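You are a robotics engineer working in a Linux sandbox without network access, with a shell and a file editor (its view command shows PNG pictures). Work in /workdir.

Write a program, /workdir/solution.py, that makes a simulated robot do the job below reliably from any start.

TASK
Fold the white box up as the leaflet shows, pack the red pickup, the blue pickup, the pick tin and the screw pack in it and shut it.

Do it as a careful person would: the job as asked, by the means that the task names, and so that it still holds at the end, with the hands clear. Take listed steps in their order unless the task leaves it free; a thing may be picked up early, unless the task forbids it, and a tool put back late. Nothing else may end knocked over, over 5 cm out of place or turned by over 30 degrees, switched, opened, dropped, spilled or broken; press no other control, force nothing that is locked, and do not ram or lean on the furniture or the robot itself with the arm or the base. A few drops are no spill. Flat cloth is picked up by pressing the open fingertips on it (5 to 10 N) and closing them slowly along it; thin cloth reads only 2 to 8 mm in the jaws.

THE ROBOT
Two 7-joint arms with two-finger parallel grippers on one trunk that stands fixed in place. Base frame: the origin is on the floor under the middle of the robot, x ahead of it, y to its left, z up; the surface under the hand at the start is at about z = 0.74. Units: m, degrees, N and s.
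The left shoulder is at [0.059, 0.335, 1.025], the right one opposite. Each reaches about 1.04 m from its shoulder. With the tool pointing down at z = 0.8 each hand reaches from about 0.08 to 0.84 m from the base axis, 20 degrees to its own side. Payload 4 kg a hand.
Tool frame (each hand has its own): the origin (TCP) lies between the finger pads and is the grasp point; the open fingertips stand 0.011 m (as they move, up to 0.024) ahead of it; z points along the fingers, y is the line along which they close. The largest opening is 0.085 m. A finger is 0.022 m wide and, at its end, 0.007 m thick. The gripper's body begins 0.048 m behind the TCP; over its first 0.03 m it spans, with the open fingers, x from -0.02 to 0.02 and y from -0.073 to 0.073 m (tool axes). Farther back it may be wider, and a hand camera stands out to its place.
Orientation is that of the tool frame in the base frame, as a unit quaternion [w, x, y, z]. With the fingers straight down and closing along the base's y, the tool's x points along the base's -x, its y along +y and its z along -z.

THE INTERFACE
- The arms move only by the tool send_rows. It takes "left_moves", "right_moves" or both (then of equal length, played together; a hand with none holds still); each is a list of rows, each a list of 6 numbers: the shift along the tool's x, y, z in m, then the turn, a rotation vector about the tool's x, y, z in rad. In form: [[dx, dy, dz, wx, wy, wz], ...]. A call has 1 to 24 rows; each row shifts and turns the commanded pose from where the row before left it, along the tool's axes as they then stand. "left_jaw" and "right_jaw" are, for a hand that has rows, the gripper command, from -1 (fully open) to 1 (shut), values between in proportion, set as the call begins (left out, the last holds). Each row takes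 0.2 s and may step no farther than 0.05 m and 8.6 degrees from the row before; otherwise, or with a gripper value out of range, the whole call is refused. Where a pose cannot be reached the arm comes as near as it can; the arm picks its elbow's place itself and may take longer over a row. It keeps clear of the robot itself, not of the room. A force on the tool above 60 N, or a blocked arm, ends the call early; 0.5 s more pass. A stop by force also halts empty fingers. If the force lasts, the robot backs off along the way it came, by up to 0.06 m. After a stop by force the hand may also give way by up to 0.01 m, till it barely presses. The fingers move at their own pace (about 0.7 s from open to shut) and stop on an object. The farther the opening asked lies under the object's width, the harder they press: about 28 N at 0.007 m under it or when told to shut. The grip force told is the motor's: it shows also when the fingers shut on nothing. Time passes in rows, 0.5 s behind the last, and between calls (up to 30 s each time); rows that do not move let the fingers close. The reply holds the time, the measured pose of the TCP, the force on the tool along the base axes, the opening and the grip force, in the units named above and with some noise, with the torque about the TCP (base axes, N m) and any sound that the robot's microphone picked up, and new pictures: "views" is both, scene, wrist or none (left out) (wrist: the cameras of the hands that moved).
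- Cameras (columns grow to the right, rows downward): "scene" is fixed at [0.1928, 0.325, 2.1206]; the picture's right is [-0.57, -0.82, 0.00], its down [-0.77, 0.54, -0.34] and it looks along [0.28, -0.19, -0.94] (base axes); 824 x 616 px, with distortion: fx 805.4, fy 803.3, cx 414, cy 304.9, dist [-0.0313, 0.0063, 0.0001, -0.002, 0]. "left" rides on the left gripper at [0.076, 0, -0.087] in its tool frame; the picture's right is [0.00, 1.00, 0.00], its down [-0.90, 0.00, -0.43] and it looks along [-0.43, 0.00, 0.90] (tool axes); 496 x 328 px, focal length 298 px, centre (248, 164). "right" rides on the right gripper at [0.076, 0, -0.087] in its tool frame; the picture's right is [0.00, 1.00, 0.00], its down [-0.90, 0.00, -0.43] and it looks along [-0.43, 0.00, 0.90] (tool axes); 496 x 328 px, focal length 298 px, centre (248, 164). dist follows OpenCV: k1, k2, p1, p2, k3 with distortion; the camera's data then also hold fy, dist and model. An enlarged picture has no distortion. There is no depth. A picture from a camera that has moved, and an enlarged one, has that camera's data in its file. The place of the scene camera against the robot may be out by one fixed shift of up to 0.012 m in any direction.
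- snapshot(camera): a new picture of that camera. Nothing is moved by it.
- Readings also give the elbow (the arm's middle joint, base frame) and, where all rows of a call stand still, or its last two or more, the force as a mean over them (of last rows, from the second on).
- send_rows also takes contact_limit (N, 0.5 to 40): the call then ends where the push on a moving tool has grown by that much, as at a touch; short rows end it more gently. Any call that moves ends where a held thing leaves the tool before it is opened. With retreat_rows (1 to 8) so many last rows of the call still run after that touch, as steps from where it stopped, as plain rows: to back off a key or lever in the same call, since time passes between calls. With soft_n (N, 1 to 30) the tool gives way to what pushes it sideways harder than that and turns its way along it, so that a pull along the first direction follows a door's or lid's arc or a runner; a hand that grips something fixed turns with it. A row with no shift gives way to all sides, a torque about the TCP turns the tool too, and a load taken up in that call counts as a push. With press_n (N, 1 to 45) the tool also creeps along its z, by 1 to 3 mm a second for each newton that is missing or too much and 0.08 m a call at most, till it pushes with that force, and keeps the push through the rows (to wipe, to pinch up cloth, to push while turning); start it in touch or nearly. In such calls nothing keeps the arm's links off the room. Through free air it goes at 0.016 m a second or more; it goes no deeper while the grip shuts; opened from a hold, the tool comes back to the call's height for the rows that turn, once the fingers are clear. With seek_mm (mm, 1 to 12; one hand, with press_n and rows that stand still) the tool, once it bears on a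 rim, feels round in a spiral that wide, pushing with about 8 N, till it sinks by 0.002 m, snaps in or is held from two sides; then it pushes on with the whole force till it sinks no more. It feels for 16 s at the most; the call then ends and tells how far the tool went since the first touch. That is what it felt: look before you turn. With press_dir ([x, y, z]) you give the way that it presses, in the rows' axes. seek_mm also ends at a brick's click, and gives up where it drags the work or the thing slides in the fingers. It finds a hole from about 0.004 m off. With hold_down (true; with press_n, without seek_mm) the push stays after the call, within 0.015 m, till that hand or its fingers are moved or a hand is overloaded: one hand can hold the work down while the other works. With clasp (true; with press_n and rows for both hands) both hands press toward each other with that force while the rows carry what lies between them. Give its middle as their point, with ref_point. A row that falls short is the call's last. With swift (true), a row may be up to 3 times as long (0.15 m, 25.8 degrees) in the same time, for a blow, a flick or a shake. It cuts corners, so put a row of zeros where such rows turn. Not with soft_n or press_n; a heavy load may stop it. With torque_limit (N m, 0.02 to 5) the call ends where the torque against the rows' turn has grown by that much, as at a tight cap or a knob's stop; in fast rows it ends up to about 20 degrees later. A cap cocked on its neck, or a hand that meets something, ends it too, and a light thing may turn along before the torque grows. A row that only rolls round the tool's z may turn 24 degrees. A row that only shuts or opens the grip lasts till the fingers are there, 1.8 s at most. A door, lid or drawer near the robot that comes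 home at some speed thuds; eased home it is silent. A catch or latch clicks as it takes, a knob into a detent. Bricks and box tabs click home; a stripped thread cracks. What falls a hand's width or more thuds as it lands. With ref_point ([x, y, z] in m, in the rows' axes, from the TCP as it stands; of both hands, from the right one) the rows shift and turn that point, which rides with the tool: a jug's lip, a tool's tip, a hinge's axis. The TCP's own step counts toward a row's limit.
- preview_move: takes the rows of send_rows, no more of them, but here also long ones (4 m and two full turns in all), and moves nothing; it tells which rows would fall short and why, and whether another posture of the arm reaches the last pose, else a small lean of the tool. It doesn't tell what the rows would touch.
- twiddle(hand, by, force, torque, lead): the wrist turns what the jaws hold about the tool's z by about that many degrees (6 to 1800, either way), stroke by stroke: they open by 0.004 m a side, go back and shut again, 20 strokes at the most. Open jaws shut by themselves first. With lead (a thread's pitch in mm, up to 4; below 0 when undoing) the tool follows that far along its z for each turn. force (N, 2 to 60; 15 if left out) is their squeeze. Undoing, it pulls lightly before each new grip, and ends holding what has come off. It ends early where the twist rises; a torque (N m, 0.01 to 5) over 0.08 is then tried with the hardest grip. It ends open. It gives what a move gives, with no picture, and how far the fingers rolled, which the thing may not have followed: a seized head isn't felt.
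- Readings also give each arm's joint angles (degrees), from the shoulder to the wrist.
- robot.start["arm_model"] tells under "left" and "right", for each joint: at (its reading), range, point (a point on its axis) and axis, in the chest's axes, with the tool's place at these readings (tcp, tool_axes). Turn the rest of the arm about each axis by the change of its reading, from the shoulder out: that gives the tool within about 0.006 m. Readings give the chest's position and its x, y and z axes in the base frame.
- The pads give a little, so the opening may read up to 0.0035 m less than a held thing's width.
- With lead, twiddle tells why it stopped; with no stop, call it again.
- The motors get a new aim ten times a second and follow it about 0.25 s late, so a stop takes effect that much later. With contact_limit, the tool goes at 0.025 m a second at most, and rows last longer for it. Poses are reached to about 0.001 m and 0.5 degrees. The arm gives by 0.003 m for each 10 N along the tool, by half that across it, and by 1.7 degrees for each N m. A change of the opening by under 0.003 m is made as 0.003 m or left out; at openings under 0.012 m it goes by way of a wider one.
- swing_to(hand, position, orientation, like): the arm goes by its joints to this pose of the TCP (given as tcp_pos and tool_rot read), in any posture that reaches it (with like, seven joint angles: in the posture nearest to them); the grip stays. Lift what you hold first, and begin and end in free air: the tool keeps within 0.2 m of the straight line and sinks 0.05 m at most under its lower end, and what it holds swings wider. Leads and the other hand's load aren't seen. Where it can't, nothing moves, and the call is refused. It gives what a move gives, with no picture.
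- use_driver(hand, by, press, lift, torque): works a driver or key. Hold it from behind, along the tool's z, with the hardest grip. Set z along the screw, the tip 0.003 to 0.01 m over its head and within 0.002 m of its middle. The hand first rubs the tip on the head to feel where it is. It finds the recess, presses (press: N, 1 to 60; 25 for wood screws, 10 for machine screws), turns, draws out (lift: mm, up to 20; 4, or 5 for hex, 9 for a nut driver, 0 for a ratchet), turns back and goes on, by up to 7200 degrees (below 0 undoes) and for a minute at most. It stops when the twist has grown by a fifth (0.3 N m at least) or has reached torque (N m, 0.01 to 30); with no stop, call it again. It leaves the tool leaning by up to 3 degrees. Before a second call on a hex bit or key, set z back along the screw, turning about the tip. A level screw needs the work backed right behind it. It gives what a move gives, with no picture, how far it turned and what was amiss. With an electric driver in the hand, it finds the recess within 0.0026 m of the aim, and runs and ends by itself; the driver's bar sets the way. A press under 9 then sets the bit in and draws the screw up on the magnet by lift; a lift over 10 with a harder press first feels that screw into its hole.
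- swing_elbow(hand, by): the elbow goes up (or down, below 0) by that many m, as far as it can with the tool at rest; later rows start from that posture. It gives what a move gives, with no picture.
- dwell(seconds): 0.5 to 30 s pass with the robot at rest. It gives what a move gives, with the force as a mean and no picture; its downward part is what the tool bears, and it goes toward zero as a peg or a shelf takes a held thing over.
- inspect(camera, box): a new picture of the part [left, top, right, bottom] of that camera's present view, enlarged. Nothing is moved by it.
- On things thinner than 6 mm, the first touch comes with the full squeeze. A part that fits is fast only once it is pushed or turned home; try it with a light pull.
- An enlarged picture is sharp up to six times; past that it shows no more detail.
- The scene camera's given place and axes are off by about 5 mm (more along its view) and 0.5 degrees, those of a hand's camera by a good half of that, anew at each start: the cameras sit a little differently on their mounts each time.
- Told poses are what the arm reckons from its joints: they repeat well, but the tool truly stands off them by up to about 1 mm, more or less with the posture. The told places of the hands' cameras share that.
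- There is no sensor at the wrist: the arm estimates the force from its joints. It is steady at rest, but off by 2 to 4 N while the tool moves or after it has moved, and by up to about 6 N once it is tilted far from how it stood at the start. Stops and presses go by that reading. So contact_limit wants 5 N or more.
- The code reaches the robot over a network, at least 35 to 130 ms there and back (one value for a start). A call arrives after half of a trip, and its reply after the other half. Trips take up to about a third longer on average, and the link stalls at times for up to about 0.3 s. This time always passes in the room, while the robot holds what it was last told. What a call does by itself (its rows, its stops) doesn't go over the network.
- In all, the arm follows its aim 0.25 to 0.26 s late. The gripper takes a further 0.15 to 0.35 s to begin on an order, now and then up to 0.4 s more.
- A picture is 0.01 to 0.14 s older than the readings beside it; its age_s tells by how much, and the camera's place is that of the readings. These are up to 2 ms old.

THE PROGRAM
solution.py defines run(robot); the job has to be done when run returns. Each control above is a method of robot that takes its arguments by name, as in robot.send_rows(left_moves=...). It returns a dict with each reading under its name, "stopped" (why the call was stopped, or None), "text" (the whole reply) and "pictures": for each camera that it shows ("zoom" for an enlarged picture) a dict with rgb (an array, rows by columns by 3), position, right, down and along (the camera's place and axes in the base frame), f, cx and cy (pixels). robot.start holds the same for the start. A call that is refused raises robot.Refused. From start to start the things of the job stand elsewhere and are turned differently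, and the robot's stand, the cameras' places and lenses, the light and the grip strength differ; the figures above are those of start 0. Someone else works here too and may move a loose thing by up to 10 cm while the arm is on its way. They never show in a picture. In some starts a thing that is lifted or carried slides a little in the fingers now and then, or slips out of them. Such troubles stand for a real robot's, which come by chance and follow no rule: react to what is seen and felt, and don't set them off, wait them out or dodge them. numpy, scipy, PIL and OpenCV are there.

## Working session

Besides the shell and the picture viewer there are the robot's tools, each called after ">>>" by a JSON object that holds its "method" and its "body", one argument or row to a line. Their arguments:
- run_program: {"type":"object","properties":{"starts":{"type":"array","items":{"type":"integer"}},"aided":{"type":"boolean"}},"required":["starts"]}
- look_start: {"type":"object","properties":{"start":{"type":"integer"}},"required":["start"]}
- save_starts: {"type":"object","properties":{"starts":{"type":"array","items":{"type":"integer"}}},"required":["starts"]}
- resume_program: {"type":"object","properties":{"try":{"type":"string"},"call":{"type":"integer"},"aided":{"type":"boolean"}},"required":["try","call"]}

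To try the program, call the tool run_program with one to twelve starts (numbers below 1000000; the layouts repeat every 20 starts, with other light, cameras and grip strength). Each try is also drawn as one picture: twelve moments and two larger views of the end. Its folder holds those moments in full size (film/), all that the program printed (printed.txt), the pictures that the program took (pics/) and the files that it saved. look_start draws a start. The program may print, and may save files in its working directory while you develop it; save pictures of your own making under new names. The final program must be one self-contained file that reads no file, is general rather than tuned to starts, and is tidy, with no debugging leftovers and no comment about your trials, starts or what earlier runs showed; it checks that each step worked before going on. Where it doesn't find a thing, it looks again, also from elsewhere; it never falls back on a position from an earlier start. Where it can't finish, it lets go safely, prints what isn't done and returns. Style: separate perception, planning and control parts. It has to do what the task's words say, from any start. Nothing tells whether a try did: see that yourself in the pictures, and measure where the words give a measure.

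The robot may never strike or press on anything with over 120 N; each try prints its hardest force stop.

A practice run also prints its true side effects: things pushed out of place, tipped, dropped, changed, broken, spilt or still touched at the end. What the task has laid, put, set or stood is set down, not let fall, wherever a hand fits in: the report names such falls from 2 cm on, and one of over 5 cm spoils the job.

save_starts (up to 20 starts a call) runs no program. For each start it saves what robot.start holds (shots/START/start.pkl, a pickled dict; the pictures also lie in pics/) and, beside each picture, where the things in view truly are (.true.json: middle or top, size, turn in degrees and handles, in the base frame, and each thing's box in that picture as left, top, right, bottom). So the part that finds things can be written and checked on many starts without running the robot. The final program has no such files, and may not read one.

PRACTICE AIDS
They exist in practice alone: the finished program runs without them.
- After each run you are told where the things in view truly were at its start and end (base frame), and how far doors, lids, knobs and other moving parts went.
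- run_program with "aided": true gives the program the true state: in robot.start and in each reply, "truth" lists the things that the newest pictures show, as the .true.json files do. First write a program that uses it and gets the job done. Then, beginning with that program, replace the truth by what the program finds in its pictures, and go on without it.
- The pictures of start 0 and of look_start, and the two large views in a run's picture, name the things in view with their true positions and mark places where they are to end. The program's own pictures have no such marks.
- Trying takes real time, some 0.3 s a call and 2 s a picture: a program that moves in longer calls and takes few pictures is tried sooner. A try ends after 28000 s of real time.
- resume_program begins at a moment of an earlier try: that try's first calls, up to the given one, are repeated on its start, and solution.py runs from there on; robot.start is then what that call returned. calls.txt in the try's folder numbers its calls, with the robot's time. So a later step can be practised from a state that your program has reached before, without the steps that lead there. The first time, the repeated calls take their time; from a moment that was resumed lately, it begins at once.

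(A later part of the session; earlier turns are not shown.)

```bash
cd /workdir; sed -n 300,570p src/p4_job.py
```

```text
        arms.move({'right': inv(arms.frame) @ site @ TRAY_GRIP}, step=10)
        self.carton.frame = arms.frame = site
        self.measure('left')
        self.fold_ears(BACK_EARS, 'left', 150, (0, 70, 0))

    def fold_lid(self):
        self.grip_tray()
        for name in PINCHES:
            self.achieve(lambda attempt: self.fold_lid_part(name, 4 * attempt),
                         lambda: self.angle(name) > 42 and self.angle('back') > 26, f'the {name} does not stay folded')
        self.arms.grip('right', 25)
        self.arms.withdraw('right', 70)

    def fold_lid_part(self, name, more):
        arms = self.arms
        pinch = self.pinch_lid(name)
        if self.angle('back') < 26:
            arms.move({'left': folded('back', back=90) @ pinch}, step=10)
            arms.wait(3)
        if name == 'flap':
            stages = [(80 - angle * 35 / 108, angle) for angle in np.linspace(0, 108 + more, 19)]
            release = [(45, angle) for angle in range(108, 59, -8)]
        else:
            stages = [(86, angle) for angle in np.linspace(0, 104 + more, 14)]
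            release = [(86 - (104 - angle) / 2, angle) for angle in range(104, 55, -8)]
        arms.move({'left': [folded(name, back=back, **{name: angle}) @ pinch for back, angle in stages]}, step=15)
        arms.wait(3)
        arms.move({'left': [folded(name, back=back, **{name: angle}) @ pinch for back, angle in release]}, step=15)
        arms.grip('left', 30)
        arms.withdraw('left', 60)
        self.carton.angles.update({'back': 38, name: 57})
        self.measure('left', ('back', name), (0, 120, 0), 430, height=230)

    def pinch_lid(self, name):
        """Scoop the lid up by the top edge of one of its flaps and pinch that; returns the pinch."""
        arms = self.arms
        tilt = 10 if self.angle('back') < 15 else 0
        start = self.angle('back') - (3 if tilt else 8)
        grip = arms.aim('right')
        if tilt:
            arms.move({'right': [tray_tilt(start, share * tilt) @ grip for share in (0.25, 0.5, 0.75, 1)]}, step=5)
        behind = scoop_pose(name, start, tilt, 12)
        arms.travel({'left': backed_off(behind, 50)}, 190, {'left': SCOOP_OPENING})
        arms.move({'left': behind}, step=25)
        rise = np.linspace(start, 70, int((70 - start) / 6) + 2)
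        arms.move({'left': [scoop_pose(name, back, tilt) for back in rise] + [folded('back', back=79) @ pinch_pose(name)],
                   'right': [tray_tilt(back, tilt) @ grip for back in rise]}, step=20)
        arms.grip('left', SHUT)
        if not 1 < arms.width('left') < 6:
            raise Trouble('the left hand has no hold on the lid')
        return pinch_pose(name)

    # Packing

    def obstacles(self, but):
        """Distance maps of all that the fingers must keep off, each with its height."""
        maps = [(self.bench.room, 40), (self.bench.headroom, 280)]
        maps += [(item_distance(name, frame), 30) for name, frame in self.items.items() if name != but]
        if self.angle('front') > 45:
            for outline, height in ((patch(-88, 88, -78, 78), 60), (patch(-110, 110, 78, 250), 200)):
                maps.append((BENCH.distance(BENCH.drawn([apply(self.carton.frame, raised(outline))])), height))
        return maps

    def sight(self, name):
        """Find a thing afresh, and end with the right hand over it."""
        arms = self.arms
        arms.frame = np.eye(4)
        seen_from_afar = False
        for _ in range(4):
            grasp = choose_grasp(name, self.items[name], self.obstacles(name))
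            arms.travel({'right': backed_off(grasp_pose(name, grasp, grasp.item), 75)}, 90, {'right': FULL_OPENING})
            expected = self.items[name][:3, 3]
            seen = find_item(self.view('right'), name, expected)
            if seen is None and seen_from_afar:
                return
            seen_from_afar = seen is None
            self.items[name] = self.search(name, expected) if seen is None else seen
            if seen is not None and norm(seen[:3, 3] - expected) < 15:
                return
        raise Trouble(f'the {name} is not where it was seen')

    def pick(self, name):
        """Take a thing off the bench with the right hand; returns the grasp, or None if it is not held."""
        self.sight(name)
        grasp = choose_grasp(name, self.items[name], self.obstacles(name))
        return grasp if self.lift(name, grasp, 30) else None

    def lift(self, name, grasp, height):
        """Come over a thing at that height, grip it and raise it; True if it is held."""
        arms = self.arms
        arms.frame = np.eye(4)
        target = grasp_pose(name, grasp, grasp.item)
        arms.travel({'right': backed_off(target, height)}, height, {'right': grasp.opening})
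        if not arms.move({'right': target}, step=5, touch=8):
            arms.grip('right', ITEMS[name].width - 5)
            arms.nudge('right', z=32, step=10)
            if self.holding():
                self.held = name, grasp
                return True
        arms.grip('right', grasp.opening)
        arms.withdraw('right', 50)
        return False

    def holding(self):
        return self.arms.squeeze('right') > 4

    def carry(self, name, grasp, target, height):
        """Take the held thing to `target` at that height and set it down; True if it got there."""
        arms = self.arms
        place = grasp_pose(name, grasp, target, roll=False)
        arms.travel({'right': shift(z=height - target[2, 3]) @ place}, height)
        arrived = self.holding()
        if arrived:
            arms.move({'right': shift(z=25) @ place}, step=15)
            arms.move({'right': place}, step=5, touch=7)
            arms.grip('right', ITEMS[name].width + 6)
        self.held = None
        arms.nudge('right', z=85, step=20)
        return arrived

    def put_aside(self, name, keep_clear):
        for _ in range(PICK_ATTEMPTS):
            grasp = self.pick(name)
            if grasp is None:
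                continue
            spot = choose_parking(self.bench, name, grasp, self.items, keep_clear)
            if self.carry(name, grasp, spot, 40):
                self.items[name] = spot
                return
        raise Trouble(f'the {name} cannot be moved aside')

    def pack(self):
        self.measure('left', ('back',), (0, 100, 0), 430, height=230, others={'right': PARKED['right']})
        self.arms.travel({'left': PARKED['left']}, 250)
        for name in ITEMS:
            self.achieve(lambda attempt: self.pack_item(name), lambda: name not in self.items,
                         f'the {name} is not in the box', PICK_ATTEMPTS)

    def pack_item(self, name):
        grasp = choose_grasp(name, self.items[name], self.obstacles(name))
        if not np.allclose(grasp.rotation, DOWN):
            self.put_aside(name, [apply(self.carton.frame, np.r_[TRAY_RIM * 1.3, LID_RIM])])
        grasp = self.pick(name)
        if grasp is not None and self.stow(name, grasp):
            del self.items[name]

    def stow(self, name, grasp):
        """Set the held thing down in the box, and again if it lies off its place; True if it is in the box."""
        self.carry(name, grasp, place_in_box(name, self.carton.frame), OVER_WALLS)
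        inside, frame = self.look_into_box(name)
        for _ in range(ATTEMPTS - 1):
            if frame is None or misplacement(name, frame, self.carton.frame) < PLAY:
                break
            grasp = grasp_in_box(name, frame, self.carton.frame)
            if self.lift(name, grasp, OVER_WALLS):
                self.carry(name, grasp, place_in_box(name, self.carton.frame), OVER_WALLS)
            inside, frame = self.look_into_box(name)
        return inside

    def look_into_box(self, name):
        """Whether a thing shows in the box, and its pose if that can be made out from some side."""
        self.arms.frame = self.carton.frame
        inside = False
        for target in ((0, -10, 0), (-50, 30, 0), (60, -60, 0)):
            view = self.measure('right', (), target, 300)
            inside |= shows_in_box(view, name, self.carton.frame)
            frame = find_item(view, name, self.carton.frame[:3, 3], 100) if inside else None
            if frame is not None:
                break
        return inside, frame

    # Leaflet step 9

    def shut(self):
        self.achieve(self.lower_lid, lambda: self.lid_swing() > 175 and min(map(self.angle, PINCHES)) > 45,
                     'the lid does not stay shut')

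    def lid_swing(self):
        return self.angle('back') + self.angle('lid')

    def lower_lid(self, attempt):
        if self.lid_swing() < 140:
            self.lead_wings_in()
        if self.lid_swing() > 140:
            if self.lid_swing() < 165:
                self.tuck_flap()
            self.press_lid(181 + 2 * attempt)

    def lead_wings_in(self):
        arms = self.arms
        start = self.angle('back') - 12
        arms.travel({'left': shift(z=70) @ lid_raiser(start, 12), 'right': front_stop(-86)}, 190, {'left': LID_OPENING, 'right': SHUT})
        arms.move({'left': lid_raiser(start, 12), 'right': front_stop(-78.5)}, step=20)
        arms.move({'left': [lid_raiser(swing) for swing in (*np.linspace(start, 90, 14), 95, 102, 110, 116)]}, step=20)
        arms.move({'left': lid_clasp(116, 112), 'right': shift(-20, -32, 38) @ front_stop(-78.5)}, step=20)
        arms.move({'right': [tool((-130, -80, 110), attitude(-45, 25, -120)), wing_finger(116, 114)]})
        arms.move({'left': lid_clasp(116, 78), 'right': wing_finger(116, 79)}, step=5)
        lowering = range(120, 157, 4)
        arms.move({'left': [lid_clasp(swing, 78) for swing in lowering], 'right': [wing_finger(swing, 79) for swing in lowering]}, step=8)
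        arms.move({'left': lid_clasp(156, 95), 'right': wing_finger(156, 95)}, step=5)
        arms.move({'left': lid_clasp(131, 100), 'right': shift(z=80) @ wing_finger(156, 110)})
        self.carton.angles.update(back=90, lid=65, near_wing=90, far_wing=90)
        self.measure('right', ('back', 'lid', *PINCHES), (0, -30, 0), 350, height=170, others={'left': back_stop(130, 120)})

    def tuck_flap(self):
        arms = self.arms
        arms.travel({'left': back_stop(90), 'right': backed_off(tucker(155, 50), 20)}, 150, {'left': SHUT, 'right': TUCK_OPENING})
        arms.move({'left': back_stop(77.5), 'right': tucker(155, 50)}, step=10)
        arms.move({'right': [tucker(155, flap) for flap in np.linspace(60, TUCK_ANGLE, 8)]}, step=5)
        arms.move({'right': [tucker(swing, TUCK_ANGLE) for swing in (160, 164, 168)]}, step=4)
        arms.move({'right': [backed_off(tucker(168, 95), distance) for distance in (6, 40)]}, step=10)

    def press_lid(self, swing):
        arms = self.arms
        arms.travel({'right': lid_presser(168, 25)}, 100, {'right': SHUT})
        arms.move({'right': [lid_presser(angle) for angle in (168, 174, 178, swing)]}, step=4)
        arms.wait(2)
        arms.move({'right': lid_presser(swing, 80), 'left': back_stop(130, 120)}, step=20)
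        self.carton.angles.update(back=88, lid=92, near_wing=88, far_wing=88, flap=87)
        hinges = ('lid', *PINCHES)
        above = self.measure('right', hinges, (0, -30, 0), 330, height=150, others={'left': PARKED['left']})
        self.fit([above, self.look('right', (0, -40, 30), 300, tilt=-35, height=150)], hinges)

    # When a step goes wrong

    def let_go(self):
        """Put back what is carried, open the fingers, and take both hands up and away."""
        arms = self.arms
        arms.frame = np.eye(4)
        if self.held:
            with suppress(Trouble, self.robot.Refused):
                name, grasp = self.held
                self.carry(name, grasp, grasp.item, OVER_WALLS)
        for hand in sorted(HANDS, key=lambda hand: -arms.tip(hand)[2]):
            with suppress(Trouble, self.robot.Refused):
                if arms.width(hand) > 1:
                    arms.grip(hand, min(arms.width(hand) + 20, FULL_OPENING))
                if arms.tip(hand)[2] < 180:
                    arms.withdraw(hand, 50)
                    arms.nudge(hand, z=max(0, 200 - arms.tip(hand)[2]), step=25)
        self.held = None

    def take_stock(self, hinges):
        self.arms.frame = self.carton.frame
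        self.measure('left', hinges, distance=430, height=230, others={'right': PARKED['right']})

    def perform(self, step):
        """Do a step; if it goes wrong, look how the box stands and try once more."""
        try:
            step.action()
        except (Trouble, self.robot.Refused) as trouble:
            print(f'Trying again to {step.name}: {trouble}.')
            self.let_go()
            if self.bench is not None:
                self.take_stock(step.hinges)
            step.action()


def run(robot):
    job = Job(robot)
    steps = job.steps()
    for index, step in enumerate(steps):
        try:
            job.perform(step)
        except (Trouble, robot.Refused) as trouble:
            job.let_go()
            print(f'Stopped: {trouble}. Not done:', '; '.join(step.name for step in steps[index:]))
            return
    print('The box is folded, packed and shut.')
```

```bash
cd /workdir; cat src/p2_planning.py
```

```text
# --------------------------------------------------------------------------------------------
# Planning: where the box and the things go
# --------------------------------------------------------------------------------------------

SHOULDERS = {'left': np.array([59.0, 335.0, 285.0]), 'right': np.array([59.0, -335.0, 285.0])}
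LEAST_STRETCH, MOST_STRETCH = 262.0, 718.0
HOME_POSTURE = np.array([15.0, 15.0, 0.0, 85.0, 0.0, 80.0, 160.0])


def stretch(hand, frame):
    """The distance from the shoulder to the wrist with the tool at this pose."""
    return norm(apply(frame, (0, 0, -WRIST)) - SHOULDERS[hand])


def strain(hand, frame):
    """By how much a pose lies outside the arm's easy reach."""
    distance = stretch(hand, frame)
    return max(0, distance - MOST_STRETCH, LEAST_STRETCH - distance)


class ArmModel:
    """The joints of one arm, in the bench frame."""

    def __init__(self, start, hand):
        model = start['arm_model'][hand]
        chest = pose(np.transpose(start['chest axes']), np.array(start['chest position']) * 1000 - (0, 0, BENCH_HEIGHT))
        self.points = apply(chest, np.array(model['point']) * 1000)
        self.axes = np.array(model['axis']) @ chest[:3, :3].T
        self.rest = np.array(model['at'])
        self.limits = np.array(model['range']).T + [[4], [-4]]
        self.tool = chest @ pose(np.transpose(model['tool_axes']), np.array(model['tcp']) * 1000)

    def tool_at(self, joints):
        frame = np.eye(4)
        for point, axis, angle in zip(self.points, self.axes, joints - self.rest):
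            frame = frame @ turn(point, axis, angle)
        return frame @ self.tool

    def upright_posture(self, goal, joints):
        """Joint angles near these that reach the goal with the elbow straight up."""
        def errors(trial):
            way, swing = difference(goal, self.tool_at(trial))
            return np.r_[way, 300 * swing, 0.1 * trial[2]]

        return least_squares(errors, np.clip(joints, *self.limits + [[1], [-1]]), bounds=self.limits, max_nfev=40).x


def hand_gap(first, first_opening, second, second_opening):
    """The least distance between the two grippers; below 0 they overlap."""
    if norm(apply(first, (0, 0, -160)) - apply(second, (0, 0, -160))) > 420:
        return 50.0
    gaps = []
    for frame, own, other in ((inv(second) @ first, first_opening, second_opening),
                              (inv(first) @ second, second_opening, first_opening)):
        points, blocks = apply(frame, gripper_skin(own))[:, None], gripper_blocks(other)
        outside = np.maximum(blocks[:, :, 0] - points, points - blocks[:, :, 1])
        gaps.append(np.where(outside.max(2) > 0, norm(np.maximum(outside, 0), axis=2), outside.max(2)).min())
    return min(gaps)


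def patch(x0, x1, y0, y1):
    return np.array([(x0, y0), (x1, y0), (x1, y1), (x0, y1)], float)


def rim(polygons, spacing=12):
    """Points along the edges of these polygons."""
    return raised(np.concatenate([np.linspace(a, b, int(norm(b - a) / spacing) + 2) for polygon in map(np.array, polygons)
                                  for a, b in zip(polygon, np.roll(polygon, -1, 0))]))


BLANK_RIM = rim([panel.outline for panel in PANELS.values()])
FINGER_LANES = rim([patch(130, 174, -25, 25), patch(-174, -130, -25, 25), patch(-16, 16, -210, -170)])
TRAY_RIM = rim([patch(-88, 88, -78, 78)])
LID_RIM = rim([PANELS[name].outline for name in ('back', 'near_wing', 'far_wing', 'flap')])


def slide_path(start, end, pivot=(0, 60, 0), steps=6):
    """Poses of the box as it slides over the bench, turning about `pivot`."""
    swing = wrapped(yaw_of(end) - yaw_of(start))
    path = []
    for share in np.linspace(0, 1, steps + 1):
        rotation = rz(yaw_of(start) + share * swing)
        point = (1 - share) * apply(start, pivot) + share * apply(end, pivot)
        path.append(pose(rotation, point - rotation @ pivot))
    return path


def item_distance(name, frame):
    return BENCH.distance(BENCH.drawn([apply(frame, raised(item_outline(name)))]))


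def swept_by_blank(start, site):
    return np.concatenate([apply(frame, BLANK_RIM) for frame in slide_path(start, site)[1:]] + [apply(site, FINGER_LANES)])


def choose_folding_site(bench, blank, items):
    """Where to fold the tray, square to the robot, and which things lie in the way to it."""
    distances = {name: item_distance(name, frame) for name, frame in items.items()}
    farthest = [side_sweep(-1, 0, [147])[0], roll_pinch(*ROLL_PINCHES[2]), roll_path()[-1]]
    options = []
    for x in np.arange(bench.front + 150, bench.front + 230, 8):
        for y in blank[1, 3] + np.arange(-120, 61, 10):
            site = level_pose(x, y, 0)
            swept = swept_by_blank(blank, site)
            room = BENCH.at(bench.room, swept)
            leeway = np.minimum(BENCH.at(bench.room, apply(blank, BLANK_RIM)), 8)
            slid, lanes = room[:-len(FINGER_LANES)].reshape(-1, len(BLANK_RIM)), room[-len(FINGER_LANES):]
            in_way = [name for name in items if BENCH.at(distances[name], swept).min() < 9]
            cost = (0.4 * norm(site[:2, 3] - blank[:2, 3]) + 60 * len(in_way)
                    + 30 * np.maximum(leeway - slid, 0).max() + 8 * max(0, 16 - lanes.min())
                    + 20 * sum(strain('right', site @ frame) for frame in farthest)
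                    + 5 * max(0, y + 430 - bench.wall) + 1.5 * max(0, y - 215) + 0.5 * max(0, 420 - x))
            options.append((cost, site, in_way))
    return min(options, key=lambda option: option[0])[1:]


def choose_packing_site(bench, tray, items):
    """Where the finished tray slides to, so that both hands have room and reach for the rest."""
    distances = [item_distance(name, frame) for name, frame in items.items()]
    far_room = rim([patch(0, 165, -80, 300)])
    extremes = {
        'left': [scoop_pose('near_wing', 70, 0), folded('near_wing', back=86, near_wing=50) @ pinch_pose('near_wing'),
                 ear_finger('near_back_ear', 90, 0, attitude(180, 20, 60)), lid_clasp(156, 95), lid_clasp(131, 100), lid_clasp(116, 112)],
        'right': [tool((*kind.place[:2], 70), attitude()) for kind in ITEMS.values()] + [wing_finger(116, 114), tucker(155, 50)],
    }
    options = []
    for x in tray[0, 3] + np.arange(-80, 81, 10):
        for y in tray[1, 3] + np.arange(-140, 1, 10):
            site = level_pose(x, y, 0)
            walls, lid = apply(site, TRAY_RIM), apply(site, LID_RIM)
            cost = (0.2 * norm(site[:2, 3] - tray[:2, 3]) + 0.3 * abs(x - 470) + 0.3 * max(0, y - 120)
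                    + 10 * max(0, bench.front + 94 - x) + 3 * max(0, y + 490 - bench.wall)
                    + 5 * max(0, 30 - BENCH.at(bench.room, walls).min())
                    + 10 * max(0, 12 - BENCH.at(bench.room, lid).min())
                    + 3 * max(0, 10 - BENCH.at(bench.headroom, apply(site, far_room)).min())
                    + sum(6 * max(0, 42 - BENCH.at(d, walls).min()) + 10 * max(0, 12 - BENCH.at(d, lid).min()) for d in distances)
                    + 15 * sum(max(strain(hand, site @ frame) for frame in extremes[hand]) for hand in HANDS))
            options.append((cost, site))
    return min(options, key=lambda option: option[0])[1]


def choose_parking(bench, name, grasp, items, keep_clear):
    """A free spot for a held thing, near where it was, where the right hand can take it again upright."""
    taken = BENCH.distance(BENCH.drawn([cv2.convexHull(points[:, :2].astype(np.float32))[:, 0] for points in keep_clear]))
    room = np.minimum(bench.room, taken - 15)
    for other, frame in items.items():
        if other != name:
            room = np.minimum(room, item_distance(other, frame))
    kind = ITEMS[name]
    outline, fingers = rim([item_outline(name)]), rim([patch(-14, 14, -kind.width / 2 - 22, kind.width / 2 + 22)])
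    reach = norm(BENCH.points - SHOULDERS['right'][:2], axis=2)
    usable = (reach > 300) & (reach < 680) & (BENCH.points[..., 0] > bench.front + 50) & (room > 28)
    options = []
    for spot in BENCH.points[::3, ::3][usable[::3, ::3]]:
        for swing in (0, -30, 30, -60, 60, -90, 90):
            frame = level_pose(*spot, yaw_of(grasp.item) + swing)
            points, target = apply(frame, outline), grasp_pose(name, grasp, frame, roll=False)
            cost = (0.2 * norm(spot - grasp.item[:2, 3]) + 0.15 * abs(swing) + 8 * max(0, 22 - BENCH.at(room, points).min())
                    + 8 * max(0, 12 - BENCH.at(room, apply(frame, fingers)).min())
                    + 2 * max(0, 70 - BENCH.at(bench.headroom, points).min())
                    + 10 * strain('right', shift(z=40) @ target) + wrist_cost(frame, target))
            options.append((cost, frame))
    if not options:
        raise Trouble(f'there is no free spot for the {name}')
    return min(options, key=lambda option: option[0])[1]


Grasp = namedtuple('Grasp', 'item rotation pitch opening')
GRASP_HEIGHT = 6.0


def grasp_pose(name, grasp, frame, roll=True):
    """The tool's pose for a thing at `frame`. Once gripped, the thing lies square between the pads."""
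    rotation = grasp.rotation if roll else ry(grasp.pitch) @ DOWN
    lowest = HALF_FINGER * abs(rotation[2, 0]) + (grasp.opening / 2 + 7) * abs(rotation[2, 1])
    return frame @ tool((0, 0, GRASP_HEIGHT + lowest), rotation, ITEMS[name].width)


def choose_grasp(name, frame, obstacles):
    """How the right hand takes a thing across its width; `obstacles` are (distance map, height) pairs.

    The tool stays upright unless reach or room call for a lean.
    """
    kind = ITEMS[name]
    turns = range(0, 360, 30) if kind.length == kind.width else (0, 180)
    options = []
    for opening in (kind.width + 22, kind.width + 12):
        skin = gripper_skin(opening, 10)
        for spin in turns:
            item = frame @ pose(rz(spin))
            for pitch in (0, -12, 12, -24, 24, -36, 36):
                for roll in (0, -6, 6, -12, 12):
                    grasp = Grasp(item, ry(pitch) @ rx(roll) @ DOWN, pitch, opening)
                    target = grasp_pose(name, grasp, item)
                    points = apply(target, skin)
                    room = min([BENCH.at(distance, points[points[:, 2] < height]).min() for distance, height in obstacles])
                    cost = (40 * bool(pitch or roll) + abs(pitch) + 5 * abs(roll) + 20 * strain('right', shift(z=35) @ target)
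                            + 20 * max(0, 7 - room) + (kind.width + 22 - opening) + wrist_cost(item, target))
                    options.append((cost, grasp))
    return min(options, key=lambda option: option[0])[1]


def place_in_box(name, box):
    return box @ shift(z=2 * HALF_CARD) @ level_pose(*ITEMS[name].place)


def grasp_in_box(name, frame, box):
    """How to take a thing that lies in the box, with the least turn from there to its place."""
    kind, place = ITEMS[name], place_in_box(name, box)
    swing = 0 if kind.length == kind.width else wrapped(yaw_of(frame) - yaw_of(place), 180)
    return Grasp(pose(rz(yaw_of(place) + swing), (*frame[:2, 3], place[2, 3])), DOWN, 0, kind.width + 11)


def misplacement(name, frame, box):
    """How far a thing in the box stands out of its place, along either of the box's axes."""
    outline = raised(item_outline(name))
    here, there = (apply(inv(box) @ item, outline) for item in (grasp_in_box(name, frame, box).item, place_in_box(name, box)))
    return np.abs(here - there).max()


def wrist_cost(item, target):
    """How much to avoid a grasp because it winds the right wrist up."""
    return 5 * max(0, 35 - abs(wrapped(yaw_of(item) - bearing('right', target)))) + 0.03 * abs(wrapped(yaw_of(item) + 60))


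def bearing(hand, frame):
    """The direction from the shoulder to the wrist; with this spin the last joint is at its limit."""
    x, y, _ = apply(frame, (0, 0, -WRIST)) - SHOULDERS[hand]
    return np.degrees(np.arctan2(y, x))


# --------------------------------------------------------------------------------------------
# Planning: tool paths
# --------------------------------------------------------------------------------------------

def blend(start, end, share):
    """A pose between two others, with the fingertip on a straight line."""
    rotation = start[:3, :3] @ Rotation.from_rotvec(difference(start, end)[1] * share).as_matrix()
    return tool((1 - share) * apply(start, (0, 0, TIP)) + share * apply(end, (0, 0, TIP)), rotation)


def spin_of(hand, frame):
    """The tool's spin in the bench frame, counted so that the last joint never passes its limit."""
    axis = np.cross(frame[:3, 2], (0, 0, -1))
    upright = frame[:3, :3]
    if norm(axis) > 1e-6:
        upright = rot(axis, np.degrees(np.arctan2(norm(axis), -frame[2, 2]))) @ upright
    spin = np.degrees(np.arctan2(-upright[1, 0], -upright[0, 0]))
    return (spin + 30) % 360 - 30 if hand == 'left' else (spin - bearing(hand, frame)) % 360 - 360 + bearing(hand, frame)


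def transit(hand, start, goal, height):
    """Up till the fingertip is at `height`, across, and down to the goal; in the bench frame."""
    tips = [apply(frame, (0, 0, TIP))[2] for frame in (start, goal)]
    height = max(height, min(tips))
    above_start, above_goal = (shift(z=max(0, height - z)) @ frame for z, frame in zip(tips, (start, goal)))
    spin = spin_of(hand, goal) - spin_of(hand, start)
    unspun = above_goal @ pose(rz(spin))
    across = [blend(above_start, unspun, share) @ pose(rz(-spin * share)) for share in (0.25, 0.5, 0.75, 1)]
    return [above_start, *across, goal]


def look_pose(target, distance, spin, tilt=0):
    """The tool's pose with its camera aimed at `target`, `tilt` off the vertical."""
    camera = rz(spin) @ ry(-tilt)
    rotation = camera @ ry(CAMERA_PITCH) @ DOWN
    return pose(rotation, np.asarray(target, float) + camera @ (0, 0, distance) - rotation @ CAMERA_PLACE)


def backed_off(frame, distance):
    return frame @ shift(z=-distance)


def finger_reach(rotation, direction):
    """How far the end of the shut fingers stands out from their tip along a direction."""
    corners = [(x, y * half, -back) for x in (-HALF_FINGER, HALF_FINGER) for y in (-1, 1)
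               for half, back in ((7, 0), (11.5, 5), (11.5, 20))]
    return (np.array(corners) @ rotation.T @ direction).max()


HOLD_ATTITUDE = {'left': attitude(90, 40, 90), 'right': attitude(-90, 40, -90)}
HOLD_HEIGHT = 9.5


def hold_pose(hand, spot, above=0):
    """Shut fingers that lean to their own side and touch the box's floor."""
    return tool((*spot, HOLD_HEIGHT + above), HOLD_ATTITUDE[hand])


DRAGGERS = {'left': ((0, 250, 0), attitude(90, 8, -150)), 'right': ((0, -100, 0), HOLD_ATTITUDE['right'])}


def drag_pose(hand, blank, above):
    """Shut fingers over one end of the flat blank, in the bench frame."""
    spot, rotation = DRAGGERS[hand]
    return tool(apply(blank, spot) + (0, 0, 2 * HALF_CARD + finger_reach(rotation, (0, 0, -1)) + above), rotation)


def side_finger(sign, x, z):
    return tool((sign * x, 0, z), attitude())


def side_arc(sign, edge, z, angle, squeeze):
    """The finger, pressed `squeeze` into the flat side's edge, lifts it by friction."""
    radius = SIDE_HEIGHT - squeeze
    return side_finger(sign, edge - SIDE_HEIGHT + radius * cosd(angle), z + radius * sind(angle))


def side_sweep(sign, z, angles):
    """The finger gets under the raised side and sweeps it over, well past upright."""
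    path = []
    for angle in angles:
        x = SIDE_HINGE + HALF_CARD * sind(angle) + HALF_FINGER
        if angle < 90:
            x += SIDE_HEIGHT * cosd(angle) - np.interp(angle, (15, 40, 80), (10, 8, 0))
            height = max(z + 2, HALF_CARD + SIDE_HEIGHT * sind(angle) - 13)
        else:
            x += 36 * cosd(angle)
            height = HALF_CARD + 36 * sind(angle) - HALF_CARD * cosd(angle)
        path.append(side_finger(sign, x, height))
    return path


def ear_finger(name, side_angle, angle, rotation, gap=0):
    """The fingertip on the outer face of an ear that stands at `angle`."""
    end, part, _ = name.split('_')
    frame = folded(name, **{f'{end}_side': side_angle, name: angle})
    way = 1 if part == 'back' else -1
    inward = frame[:3, 2]
    point = apply(frame, (ENDS[end] * (SIDE_HINGE + 27), way * (EAR_HINGE + 40), HALF_CARD))
    return tool(point - inward * (HALF_CARD + gap + finger_reach(rotation, inward)), rotation)


def front_arc(z, angle, squeeze):
    """The upright finger on the edge of the inner wall, at an angle about the front wall's hinge."""
    radius = FRONT_HINGE - INNER_EDGE - squeeze
    return tool((0, FRONT_HINGE - HALF_FINGER - radius * cosd(angle), z + radius * sind(angle)), attitude(-90))


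def front_finger(y, z, lean):
    """The leading corner of a finger that leans away from the box."""
    return tool((0, y, z), attitude(-90, lean, -90), offset=(HALF_FINGER, 0))


def front_sweep(angle, lean, radius=83):
    return front_finger(FRONT_HINGE - radius * cosd(angle), HALF_CARD + radius * sind(angle), lean)


def roller(y, z, opening, lean=0):
    """The end of the inner finger of the open gripper."""
    return tool((-40, y, z), attitude(0, lean, -90), opening, (0, opening / 2 + 3.5), 3.5)


ROLL_OPENING = 46
ROLL_STAGES = (   # angles of the front wall, its top and the inner wall; the finger's place on the inner wall; its lean
    (48, 24, 3, 39, 25), (60, 30, 5, 39, 25), (72, 34, 6, 39, 20), (80, 38, 8, 39, 15), (88, 40, 8, 39, 10),
    (88, 55, 12, 39, 5), (88, 70, 14, 38, 0), (88, 80, 14, 37, 0), (88, 85, 22, 36, 0), (88, 85, 34, 36, 0),
    (88, 85, 46, 35, 0))


def roll_path():
    """One finger raises the front wall and rolls the inner wall over the ears."""
    path = []
    for front, top, inner, along, lean in ROLL_STAGES:
        _, y, z = apply(folded('inner', front=front, top=top, inner=inner), (0, INNER_HINGE - along, HALF_CARD - 5))
        path.append(roller(y - 1.5, z, ROLL_OPENING, lean))
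    return path


ROLL_PINCHES = (   # opening, height and lean; as the hand rights itself, the inner finger lifts the tabs over the floor
    (36, 26, -4), (28, 22, -8), (22, 20, -12), (18, 22, -9), (14, 24, -6), (0, 25, -3), (0, 25, 0))


def roll_pinch(opening, z, lean):
    """The fingers on both faces of the doubled front wall."""
    opening = max(opening, 12)
    return roller(FRONT_HINGE + opening + 0.4 * lean, z, opening, lean)


def ridge_presser(y, z):
    """The end of the left hand's shut fingers on top of the doubled wall, beside the right hand."""
    return tool((66, y, z), attitude(90, 30, 90))


TRAY_GRIP = tool((-SIDE_HINGE, -6, 23), attitude(-90, 41, -90))
SCOOP_OPENING = 50
PINCHES = {   # where the left hand pinches each of the lid's flaps from its top edge: x, y, depth, skew
    'near_wing': (-107, 251.5, 20, 10), 'far_wing': (107, 251.5, 20, -10), 'flap': (45, FLAP_EDGE, 24, 0)}


def pinch_pose(name, share=1.0):
    """The pinch in the frame of the flat blank, with that share of its skew."""
    x, y, depth, skew = PINCHES[name]
    return tool((x, y, HALF_CARD), rz(skew * share) @ rx(90), depth=depth)


def tray_tilt(back, tilt):
    """The tray tipped on its front edge to lift a flat lid off the bench; it sinks back as the lid rises."""
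    return turn((0, FRONT_HINGE - HALF_CARD, 0), (1, 0, 0), tilt * np.clip((50 - back) / 35, 0, 1))


def scoop_pose(name, back, tilt, gap=0):
    """The open left hand with its rear finger behind the top edge of the lid."""
    x, y, depth, _ = PINCHES[name]
    edge = apply(tray_tilt(back, tilt) @ folded('back', back=back), (x, y, HALF_CARD))
    rotation = rx(max(back, 70)) @ pinch_pose(name, np.clip(back / 70, 0, 1))[:3, :3]
    return tool(edge + (0, gap, 0), rotation, offset=(0, -SCOOP_OPENING / 2), depth=depth)


def lid_frame(swing):
    """The lid, swung by so much from lying flat: first with the back wall, then on its own hinge."""
    return folded('lid', back=min(swing, 90), lid=max(swing - 90, 0))


LID_OPENING = 75


def lid_raiser(swing, gap=0):
    """The left hand's near finger behind the top edge of the lid."""
    if swing <= 90:
        point = apply(lid_frame(swing), (47, FLAP_HINGE + HALF_CARD, 0)) + (0, gap, -15)
    else:
        point = apply(lid_frame(swing), (47, 254, 0))
    return tool(point, attitude(270), LID_OPENING, (-HALF_FINGER, -LID_OPENING / 2))


def lid_clasp(swing, x):
    """The left hand with one finger on the lid and the other on the far wing, at `x`."""
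    on_lid = apply(lid_frame(swing), (0, 252, 0))
    span = apply(lid_frame(swing), (0, 234, 29.5)) - on_lid
    span[0] = np.sqrt(LID_OPENING ** 2 - span @ span)
    on_lid[0] = x - span[0]
    across = unit(span)
    ahead = unit(across * across[2] - (0, 0, 1))
    return tool(on_lid, np.c_[np.cross(across, ahead), across, ahead], LID_OPENING, (-HALF_FINGER, -LID_OPENING / 2))


def wing_finger(swing, x):
    """The right hand's fingertip on the near wing, at `-x`."""
    return tool(apply(lid_frame(swing), (-x, 228, 26.5)), ry(-12) @ attitude(0, 25, -90), offset=(-HALF_FINGER, 0))


def front_stop(y, z=22):
    return tool((0, y, z), attitude(-90, 30, -90), offset=(HALF_FINGER, 0))


def back_stop(y, z=25):
    return tool((0, y, z), attitude(270, 15, 90), offset=(-HALF_FINGER, 0))


def on_flap(angle):
    """A point on the outer face of the tuck flap, in the frame of the flat lid."""
    return apply(folded('flap', flap=angle), (0, FLAP_HINGE + 23, 0))


TUCK_ANGLE = 113
TUCK_SPAN = on_flap(TUCK_ANGLE) - (0, FLAP_HINGE - 30, 0)
TUCK_OPENING = norm(TUCK_SPAN)


def tucker(swing, flap):
    """The right hand astride the flap's fold: one finger bends the flap in, the other lies on the lid."""
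    across = unit(TUCK_SPAN)
    ahead = np.cross((-1, 0, 0), across)
    way = np.sign(ahead[2])
    rotation = np.c_[(-1, 0, 0), way * across, way * ahead]
    return lid_frame(swing) @ tool(on_flap(flap), rotation, TUCK_OPENING, (0, way * TUCK_OPENING / 2))


def lid_presser(swing, gap=0):
    return tool(apply(lid_frame(swing), (0, 252, -gap)), attitude(-90, 20, -90), offset=(-HALF_FINGER, 0))
```

```bash
cd /workdir; cat src/p0_models.py src/aid.py
```

```text
"""Fold the white mailer box as its leaflet shows, pack four things in it and shut it.

Lengths are in mm and angles in degrees. The bench frame is the robot's base frame raised to the
bench top. The box frame has its origin on the bench under the middle of the box's floor, with X
away from the robot and Y toward the lid.
"""
import re
from collections import namedtuple
from contextlib import suppress

import cv2
import numpy as np
from scipy.optimize import least_squares
from scipy.spatial.transform import Rotation

inv = np.linalg.inv
norm = np.linalg.norm


class Trouble(Exception):
    """A step of the job could not be done."""


# --------------------------------------------------------------------------------------------
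# Geometry
# --------------------------------------------------------------------------------------------

def sind(angle):
    return np.sin(np.radians(angle))


def cosd(angle):
    return np.cos(np.radians(angle))


def unit(vector):
    return np.asarray(vector, float) / norm(vector)


def wrapped(angle, period=360):
    return (angle + period / 2) % period - period / 2


def rot(axis, angle):
    return cv2.Rodrigues(unit(axis) * np.radians(angle))[0]


def rx(angle):
    return rot((1, 0, 0), angle)


def ry(angle):
    return rot((0, 1, 0), angle)


def rz(angle):
    return rot((0, 0, 1), angle)


def pose(rotation=np.eye(3), point=(0, 0, 0)):
    matrix = np.eye(4)
    matrix[:3, :3] = rotation
    matrix[:3, 3] = point
    return matrix


def shift(x=0, y=0, z=0):
    return pose(point=(x, y, z))


def level_pose(x, y, yaw):
    return pose(rz(yaw), (x, y, 0))


def yaw_of(frame):
    return np.degrees(np.arctan2(frame[1, 0], frame[0, 0]))


def apply(frame, points):
    return np.asarray(points, float) @ frame[:3, :3].T + frame[:3, 3]


def turn(point, axis, angle):
    """The rigid motion about the line through point along axis."""
    rotation = rot(axis, angle)
    return pose(rotation, np.asarray(point, float) - rotation @ point)


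def difference(start, end):
    """Shift and rotation vector (rad) from start to end, in the axes of start."""
    step = inv(start) @ end
    return step[:3, 3], Rotation.from_matrix(step[:3, :3]).as_rotvec()


# --------------------------------------------------------------------------------------------
# Models: the grippers, the box and the things to pack
# --------------------------------------------------------------------------------------------

HANDS = ('left', 'right')
OTHER = {'left': 'right', 'right': 'left'}
BENCH_HEIGHT = 740.0
FULL_OPENING = 85.3
TIP = 24.0            # from the TCP to the end of the shut fingers
HALF_FINGER = 11.0    # half a finger's width
WRIST = 309.0         # from the TCP back to the middle of the wrist
CAMERA_PLACE = np.array([76.0, 0.0, -87.0])
CAMERA_PITCH = 25.5
DOWN = np.diag([-1.0, 1.0, -1.0])


def tip_length(opening):
    """The fingertips draw back on an arc as they open."""
    return TIP - 0.94 * (56.8 - np.sqrt(57 ** 2 - (opening / 2 - 5) ** 2))


def attitude(spin=0, lean=0, toward=0):
    """Fingers down, spun about the vertical, with the wrist leaning to the azimuth `toward`."""
    return rot((-sind(toward), cosd(toward), 0), lean) @ rz(spin) @ DOWN


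def tool(point, rotation, opening=0, offset=(0, 0), depth=0):
    """The TCP pose that puts a point of the fingers at `point`.

    That point lies `depth` behind the fingertips, and `offset` from the tool's axis.
    """
    return pose(rotation, point - rotation @ (*offset, tip_length(opening) - depth))


def gripper_blocks(opening):
    """The gripper, its camera and the wrist as blocks in the tool frame: (block, axis, low/high)."""
    half, end = opening / 2, tip_length(opening)
    knuckle = max(60, 30 + half)
    return np.array([
        (-11, 11, half, half + 11.5, end - 40, end), (-11, 11, -half - 11.5, -half, end - 40, end),
        (-13.5, 13.5, half, half + 30, -48, end - 40), (-13.5, 13.5, -half - 30, -half, -48, end - 40),
        (-19, 19, -knuckle, knuckle, -70, -48), (-19, 19, -40, 40, -96, -70),
        (-35, 35, -35, 35, -200, -96), (-44, 44, -44, 44, -350, -200),
        (64, 98, -12, 12, -116, -84), (35, 82, -45, 45, -161, -136), (-55, -32, -12, 12, -119, -81),
    ], float).reshape(-1, 3, 2)


def gripper_skin(opening, spacing=14):
    """Points all over the gripper's surface, in the tool frame."""
    skin = []
    for block in gripper_blocks(opening):
        ticks = [np.linspace(low, high, int((high - low) / spacing) + 2) for low, high in block]
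        grid = np.stack(np.meshgrid(*ticks), -1).reshape(-1, 3)
        skin.append(grid[((grid == block[:, 0]) | (grid == block[:, 1])).sum(1) >= 2])
    return np.concatenate(skin)


Panel = namedtuple('Panel', 'parent pivot axis outline cuts')
HALF_CARD = 1.5
SIDE_HINGE, SIDE_HEIGHT, EAR_HINGE, WING_HINGE = 86.5, 48.5, 73.2, 81.5
FRONT_HINGE, TOP_HINGE, INNER_HINGE, INNER_EDGE = -76.5, -124.7, -131.7, -176.5
BACK_HINGE, LID_HINGE, FLAP_HINGE, FLAP_EDGE = 76.6, 124.9, 267.8, 307.0
ENDS = {'near': -1, 'far': 1}


def blank_panels():
    """The panels of the flat blank, parents first. `cuts` are the free edges of each."""
    def mirrored(line):
        return [(-x, y) for x, y in line[::-1]]

    def across(parent, y, way, half, open_end=False):
        cuts = [half + mirrored(half)] if open_end else [half, mirrored(half)]
        return Panel(parent, (0, y, HALF_CARD), (way, 0, 0), half + mirrored(half), cuts)

    base = [(SIDE_HINGE, FRONT_HINGE), (SIDE_HINGE, BACK_HINGE)]
    slot = [(30, -72), (30, -67.2), (66.5, -67.2), (66.5, -72), (30, -72)]
    panels = {
        'base': Panel(None, None, None, base + mirrored(base), [slot, mirrored(slot)]),
        'front': across('base', FRONT_HINGE, -1, [(88, FRONT_HINGE), (88, TOP_HINGE)]),
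        'top': across('front', TOP_HINGE, -1, [(84.5, TOP_HINGE), (84, INNER_HINGE)]),
        'inner': across('top', INNER_HINGE, -1, [(84, INNER_HINGE), (81.5, INNER_EDGE), (64.5, INNER_EDGE),
                                                 (64.5, -179.5), (31.5, -179.5), (31.5, INNER_EDGE)], True),
        'back': across('base', BACK_HINGE, 1, [(87, BACK_HINGE), (87, LID_HINGE)]),
        'lid': across('back', LID_HINGE, 1, [(82.5, LID_HINGE), (82.5, FLAP_HINGE)])._replace(cuts=[]),
        'flap': across('lid', FLAP_HINGE, 1, [(77.5, FLAP_HINGE), (66.5, FLAP_EDGE)], True),
    }
    for end, sign in ENDS.items():
        def here(line):
            return [(sign * x, y) for x, y in line]

        edge = SIDE_HINGE + SIDE_HEIGHT
        side = here([(SIDE_HINGE, -EAR_HINGE), (edge, -EAR_HINGE), (edge, EAR_HINGE), (SIDE_HINGE, EAR_HINGE)])
        wing = here([(82.5, 131), (92, 134), (98, 138), (106, 148), (114, 162), (121.5, 176), (121.5, 246), (82.5, 261)])
        panels[f'{end}_side'] = Panel('base', (sign * SIDE_HINGE, 0, HALF_CARD), (0, -sign, 0), side, [side[1:3]])
        panels[f'{end}_wing'] = Panel('lid', (sign * WING_HINGE, 0, HALF_CARD), (0, -sign, 0), wing, [wing])
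        for name, way, length in (('front', -1, 132.5), ('back', 1, 128.5)):
            ear = here([(90, way * EAR_HINGE), (90, way * length), (124, way * length),
                        (133.5, way * (length - 19.5)), (133.5, way * EAR_HINGE)])
            panels[f'{end}_{name}_ear'] = Panel(f'{end}_side', (0, way * EAR_HINGE, HALF_CARD), (way, 0, 0), ear, [ear])
    return panels


PANELS = blank_panels()


def folded(name, **angles):
    """Where a panel goes, from the flat blank to the box frame, with the hinges at these angles."""
    panel = PANELS[name]
    if panel.parent is None:
        return np.eye(4)
    return folded(panel.parent, **angles) @ turn(panel.pivot, panel.axis, angles.get(name, 0))


def lineage(name):
    """The hinges between the box's floor and a panel."""
    return [] if name == 'base' else [name] + lineage(PANELS[name].parent)


class Carton:
    """What is known of the box: its pose on the bench and the angle of every hinge."""

    def __init__(self, frame):
        self.frame = frame
        self.angles = {name: 0.0 for name in PANELS if name != 'base'}

    def places(self, **changed):
        """Where each panel goes, from the flat blank to the bench."""
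        angles, places = {**self.angles, **changed}, {'base': self.frame}
        for name in self.angles:
            panel = PANELS[name]
            places[name] = places[panel.parent] @ turn(panel.pivot, panel.axis, angles[name])
        return places


Kind = namedtuple('Kind', 'colour length width height place')
ITEMS = {   # in packing order; `place` is x, y and yaw in the box frame
    'red pickup': Kind('red', 89, 38, 21, (-30, 30, 0)),
    'blue pickup': Kind('blue', 89, 38, 21, (-30, -26, 0)),
    'pick tin': Kind('gold', 48, 48, 19, (46, 34, 0)),
    'screw pack': Kind('green', 60, 36, 19, (49, -27, -90)),
}
LABEL_RADIUS = 16.5   # of the tin's lid


def item_outline(name):
    kind = ITEMS[name]
    if kind.length == kind.width:
        around = np.arange(0, 360, 30)
        return np.c_[cosd(around), sind(around)] * kind.width / 2
    return np.array([(1, 1), (-1, 1), (-1, -1), (1, -1)]) * (kind.length / 2, kind.width / 2)


def raised(points, z=0.0):
    points = np.asarray(points, float)
    return np.concatenate([points, np.full(points.shape[:-1] + (1,), z)], -1)


# ---------------- development overlay ----------------
import pickle, builtins, sys, traceback, time, copy
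np.set_printoptions(suppress=True, linewidth=220, precision=1)
def log(*a):
    with open('log.txt','a') as f: builtins.print(*a,file=f)
TN={'near_side':'left side','far_side':'right side','near_front_ear':'left front ear','far_front_ear':'right front ear','near_back_ear':'left back ear','far_back_ear':'right back ear',
    'front':'front wall','top':'wall top','inner':'inner wall','back':'back wall','lid':'lid','flap':'lid flap','near_wing':'left lid wing','far_wing':'right lid wing'}
SHORT=dict(zip(TN,'ns fs nfe ffe nbe fbe fr top in bk lid fl nw fw'.split()))
fmt=lambda v:'['+' '.join(f'{x:.1f}' for x in v)+']'
fm0=lambda v:'['+' '.join(f'{x:.0f}' for x in v)+']'
CALLS={}
class Spy:
    def __init__(s,robot): s.robot=robot; s.start=robot.start; s.Refused=robot.Refused; s.truth={}; s.fresh={}; s.n=N0; s.note(robot.start)
    def note(s,r):
        if r.get('truth'): s.fresh={t['name']:t for t in r['truth']}; s.truth.update(s.fresh)
    def __getattr__(s,name):
        f=getattr(s.robot,name)
        def call(**k):
            j=s.job
            if j.carton: CALLS[s.n]=(s.step,pickle.dumps((j.carton.__dict__,j.items,j.arms.frame,j.arms.aims)))
            r=f(**k); s.n+=1; s.note(r); return r
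        return call
    def angles(s): return {k:s.fresh['white box '+v]['now'] for k,v in TN.items() if 'white box '+v in s.fresh}
    def frame(s):
        b=s.truth['white box']; A=[(0,0)]; B=[b['centre'][:2]]; ang={k:s.truth['white box '+v]['now'] for k,v in TN.items() if 'white box '+v in s.truth}
        for k,v in TN.items():
            t=s.fresh.get('white box '+v)
            if t and 'white box' in s.fresh and (k in('near_side','far_side','front','back') or (k in('lid','flap') and abs(ang['back'])<2)): A.append(PANELS[k].pivot[:2]); B.append(t['pivot'][:2])
        A=np.array(A,float); B=np.array(B)*1000; a=A-A.mean(0); c=B-B.mean(0)
        yaw=b['yaw'] if len(A)<3 else np.clip(np.degrees(np.arctan2((a[:,0]*c[:,1]-a[:,1]*c[:,0]).sum(),(a*c).sum())),b['yaw']-.5,b['yaw']+.5)
        return level_pose(*(B.mean(0)-rz(yaw)[:2,:2]@A.mean(0)),yaw)
def caller():
    f=sys._getframe()
    while f and f.f_code.co_name!='experiment' and not (isinstance(f.f_locals.get('self'),Job) and f.f_code.co_name not in('view','look','measure','hold_floor')): f=f.f_back
    return f'{f.f_code.co_name}:{f.f_lineno}' if f else ''
_play=Arms._play
def play(s,rows,openings,touch):
    try: return _play(s,rows,openings,touch)
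    finally:
        r=s.reading; out=[]
        for h in rows:
            e=s.tip(h)-apply(s.aim(h),(0,0,TIP)); q=r[h+'_joint angles']
            out.append(f"{h[0]} {fmt(s.tip(h))} e{fm0(e)} F{fm0(s.force(h))} w{s.width(h):.0f}"+(f" g{s.squeeze(h):.0f}" if s.squeeze(h)>3 and s.width(h)>1 else '')+f" s{stretch(h,s.aims[h]):.0f} J{q[2]:.0f},{q[5]:.0f},{q[6]:.0f}"+(f" E{r['left_elbow'][1]:.2f}" if h=='left' else ''))
        if 'right_elbow' in r:
            seg=[np.linspace(np.array(r[h+'_elbow'])*1000-(0,0,BENCH_HEIGHT),apply(tool_pose(r,h),(0,0,-WRIST)),20) for h in HANDS]
            d=norm(seg[0][:,None]-seg[1],axis=2).min()
            if d<230: out.append(f'ARMS{d:.0f}')
        ang=s.robot.angles() if hasattr(s.robot,'angles') else {}
        old=getattr(s,'ang',{}); ch={k:v for k,v in ang.items() if abs(v-old.get(k,0))>2.5}; s.ang={**old,**ch}
        log(s.robot.n,caller(),' | '.join(out),'STOP '+re.sub(r'stopped in|the force on the tool','',r['stopped'])[:70] if r['stopped'] else '',*[l[:60] for l in r['text'].split('\n') if 'heard' in l],*[f'{SHORT[k]}={v:.0f}' for k,v in ch.items()])
Arms._play=play
_sw=Arms._swing
def sw(s,hand,path):
    t=s.reading['time_s']; _sw(s,hand,path); r=s.reading
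    if VERBOSE: log(s.robot.n,'swing',fm0(r[hand+'_joint angles']),f"E{r['left_elbow'][1]:.2f} {r['time_s']-t:.1f}s")
Arms._swing=sw; VERBOSE=False
_hg=hand_gap; GAPS=[]
def hand_gap(*a): GAPS.append(_hg(*a)); return GAPS[-1]
_hc=Arms._hands_clear
def hc(s,*a):
    GAPS.clear(); r=_hc(s,*a)
    if len(a)<3 and (not r or min(GAPS)<3): log('  GAP',caller(),r,fm0(GAPS))
    return r
Arms._hands_clear=hc
_view=Job.view; RECORD=[]
def view(s,hand):
    v=_view(s,hand); v.tag=f'{s.robot.n:03d}_{caller().split(":")[0]}'; v.hand=hand; v.truth=s.robot.fresh
    v.reading={k:x for k,x in s.arms.reading.items() if k not in('pictures','truth')}
    pic=dict(v.picture); pic['rgb']=cv2.imencode('.png',pic['rgb'])[1]
    ok='white box' in s.robot.fresh
    with open('views.pkl','ab') as f: pickle.dump(dict(tag=v.tag,hand=hand,picture=pic,reading=v.reading,truth=v.truth,frame=s.robot.frame() if ok else None,angles=s.robot.angles(),
        guess=None if s.carton is None else (s.carton.frame,dict(s.carton.angles)),mount=s.cameras[hand].mount,wood=s.cameras[hand].wood),f)
    return v
Job.view=view
def state(s): return ' '.join(f'{SHORT[k]}={v:.0f}' for k,v in s.items() if abs(v)>2.5)
def pstr(F): return fmt([*F[:2,3],yaw_of(F)])
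_fit=Job.fit
def fit(s,views,hinges):
    before=s.carton.frame; known='white box' in s.robot.fresh
    with open('fits.txt','a') as f: builtins.print(views[0].tag,*hinges,file=f)
    if not TRUTH:
        r=_fit(s,views,hinges)
        log('  FIT',views[0].tag,'moved',pstr(inv(before)@s.carton.frame),' '.join(f'{SHORT[k]}={s.carton.angles[k]:.0f}' for k in hinges),*(['err',pstr(inv(s.robot.frame())@s.carton.frame),'true',state(s.robot.angles())] if known else []))
        return r
    if known: s.carton.frame=s.robot.frame()
    s.carton.angles.update(s.robot.angles())
    log('  FIT',views[0].tag,pstr(s.carton.frame),'moved',pstr(inv(before)@s.carton.frame),state(s.carton.angles)); return True
Job.fit=fit
if TRUTH:
    def calibrate(s,views): s.carton.frame=s.robot.frame()
    Job.calibrate=calibrate
else:
    _cal=Job.calibrate
    def calibrate(s,views):
        _cal(s,views)
        if 'white box' in s.robot.truth: log('  CAL err',pstr(inv(s.robot.frame())@s.carton.frame),*[fmt(c.mount) for c in s.cameras.values()])
    Job.calibrate=calibrate
for _n in('choose_folding_site','choose_packing_site','choose_parking'):
    def _w(f=globals()[_n],n=_n):
        def g(*a):
            r=f(*a); log('  PLAN',n,*((pstr(r[0]),r[1],'from',pstr(a[1]),'front',a[0].front,'wall',a[0].wall) if isinstance(r,tuple) else (pstr(r),))); return r
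        return g
    globals()[_n]=_w()
_mis=misplacement
def misplacement(n,f,b):
    r=_mis(n,f,b); log('  PLACED',n,f'{r:.1f}',pstr(inv(place_in_box(n,b))@f)); return r
def print(*a): builtins.print(*a); log('SAY',*a,[(f.name,f.lineno) for f in traceback.extract_tb(sys.exc_info()[2])][1:-1] if sys.exc_info()[2] else '')
def run(robot):
    if RESUME: robot.start['pictures']={h:{'rgb':np.full((9,9,3),99,np.uint8)} for h in HANDS}
    spy=Spy(robot); job=Job(spy); spy.job=job; t0=time.time()
    if RESUME:
        job.cameras,job.bench,job.carton,job.items,job.arms.frame,job.arms.aims=RESUME
        job.cameras={h:Camera.__new__(Camera) for h in HANDS}
        for h in HANDS: job.cameras[h].__dict__=RESUME[0][h]
        job.bench=Bench.__new__(Bench); job.bench.__dict__=RESUME[1]; job.carton=Carton(None); job.carton.__dict__=RESUME[2]
    else:
        pickle.dump({k:v for k,v in robot.start.items() if k!='pictures'}|{'pictures':{h:robot.start['pictures'][h] for h in HANDS}},open('start.pkl','wb'))
    for i,st in enumerate(job.steps()):
        name=st.name; step=lambda:job.perform(st)
        if i<FIRST or i>LAST: continue
        spy.step=i
        if EXPERIMENT and i==FIRST: step=lambda:EXPERIMENT(job)
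        log('STEP',i,name,'call',spy.n,f't={job.arms.reading["time_s"]:.0f} real={time.time()-t0:.0f}')
        if job.bench: pickle.dump((spy.n,({h:c.__dict__ for h,c in job.cameras.items()},job.bench.__dict__,job.carton.__dict__,job.items,job.arms.frame,job.arms.aims)),open(f'state{i}.pkl','wb'))
        try: step()
        except Exception as e:
            log('FAIL',i,repr(e)[:300],[(f.name,f.lineno) for f in traceback.extract_tb(e.__traceback__)][1:-1]); builtins.print('FAIL',i,repr(e)[:200])
            if not isinstance(e,Trouble): log(traceback.format_exc()[-900:])
            elif not EXPERIMENT: job.let_go()
            break
    else: builtins.print('DONE')
    CALLS[spy.n]=(spy.step,pickle.dumps((job.carton.__dict__,job.items,job.arms.frame,job.arms.aims))); pickle.dump(CALLS,open('calls.pkl','wb'))
    log('END call',spy.n,f't={job.arms.reading["time_s"]:.0f} real={time.time()-t0:.0f}',state(spy.angles()))
```

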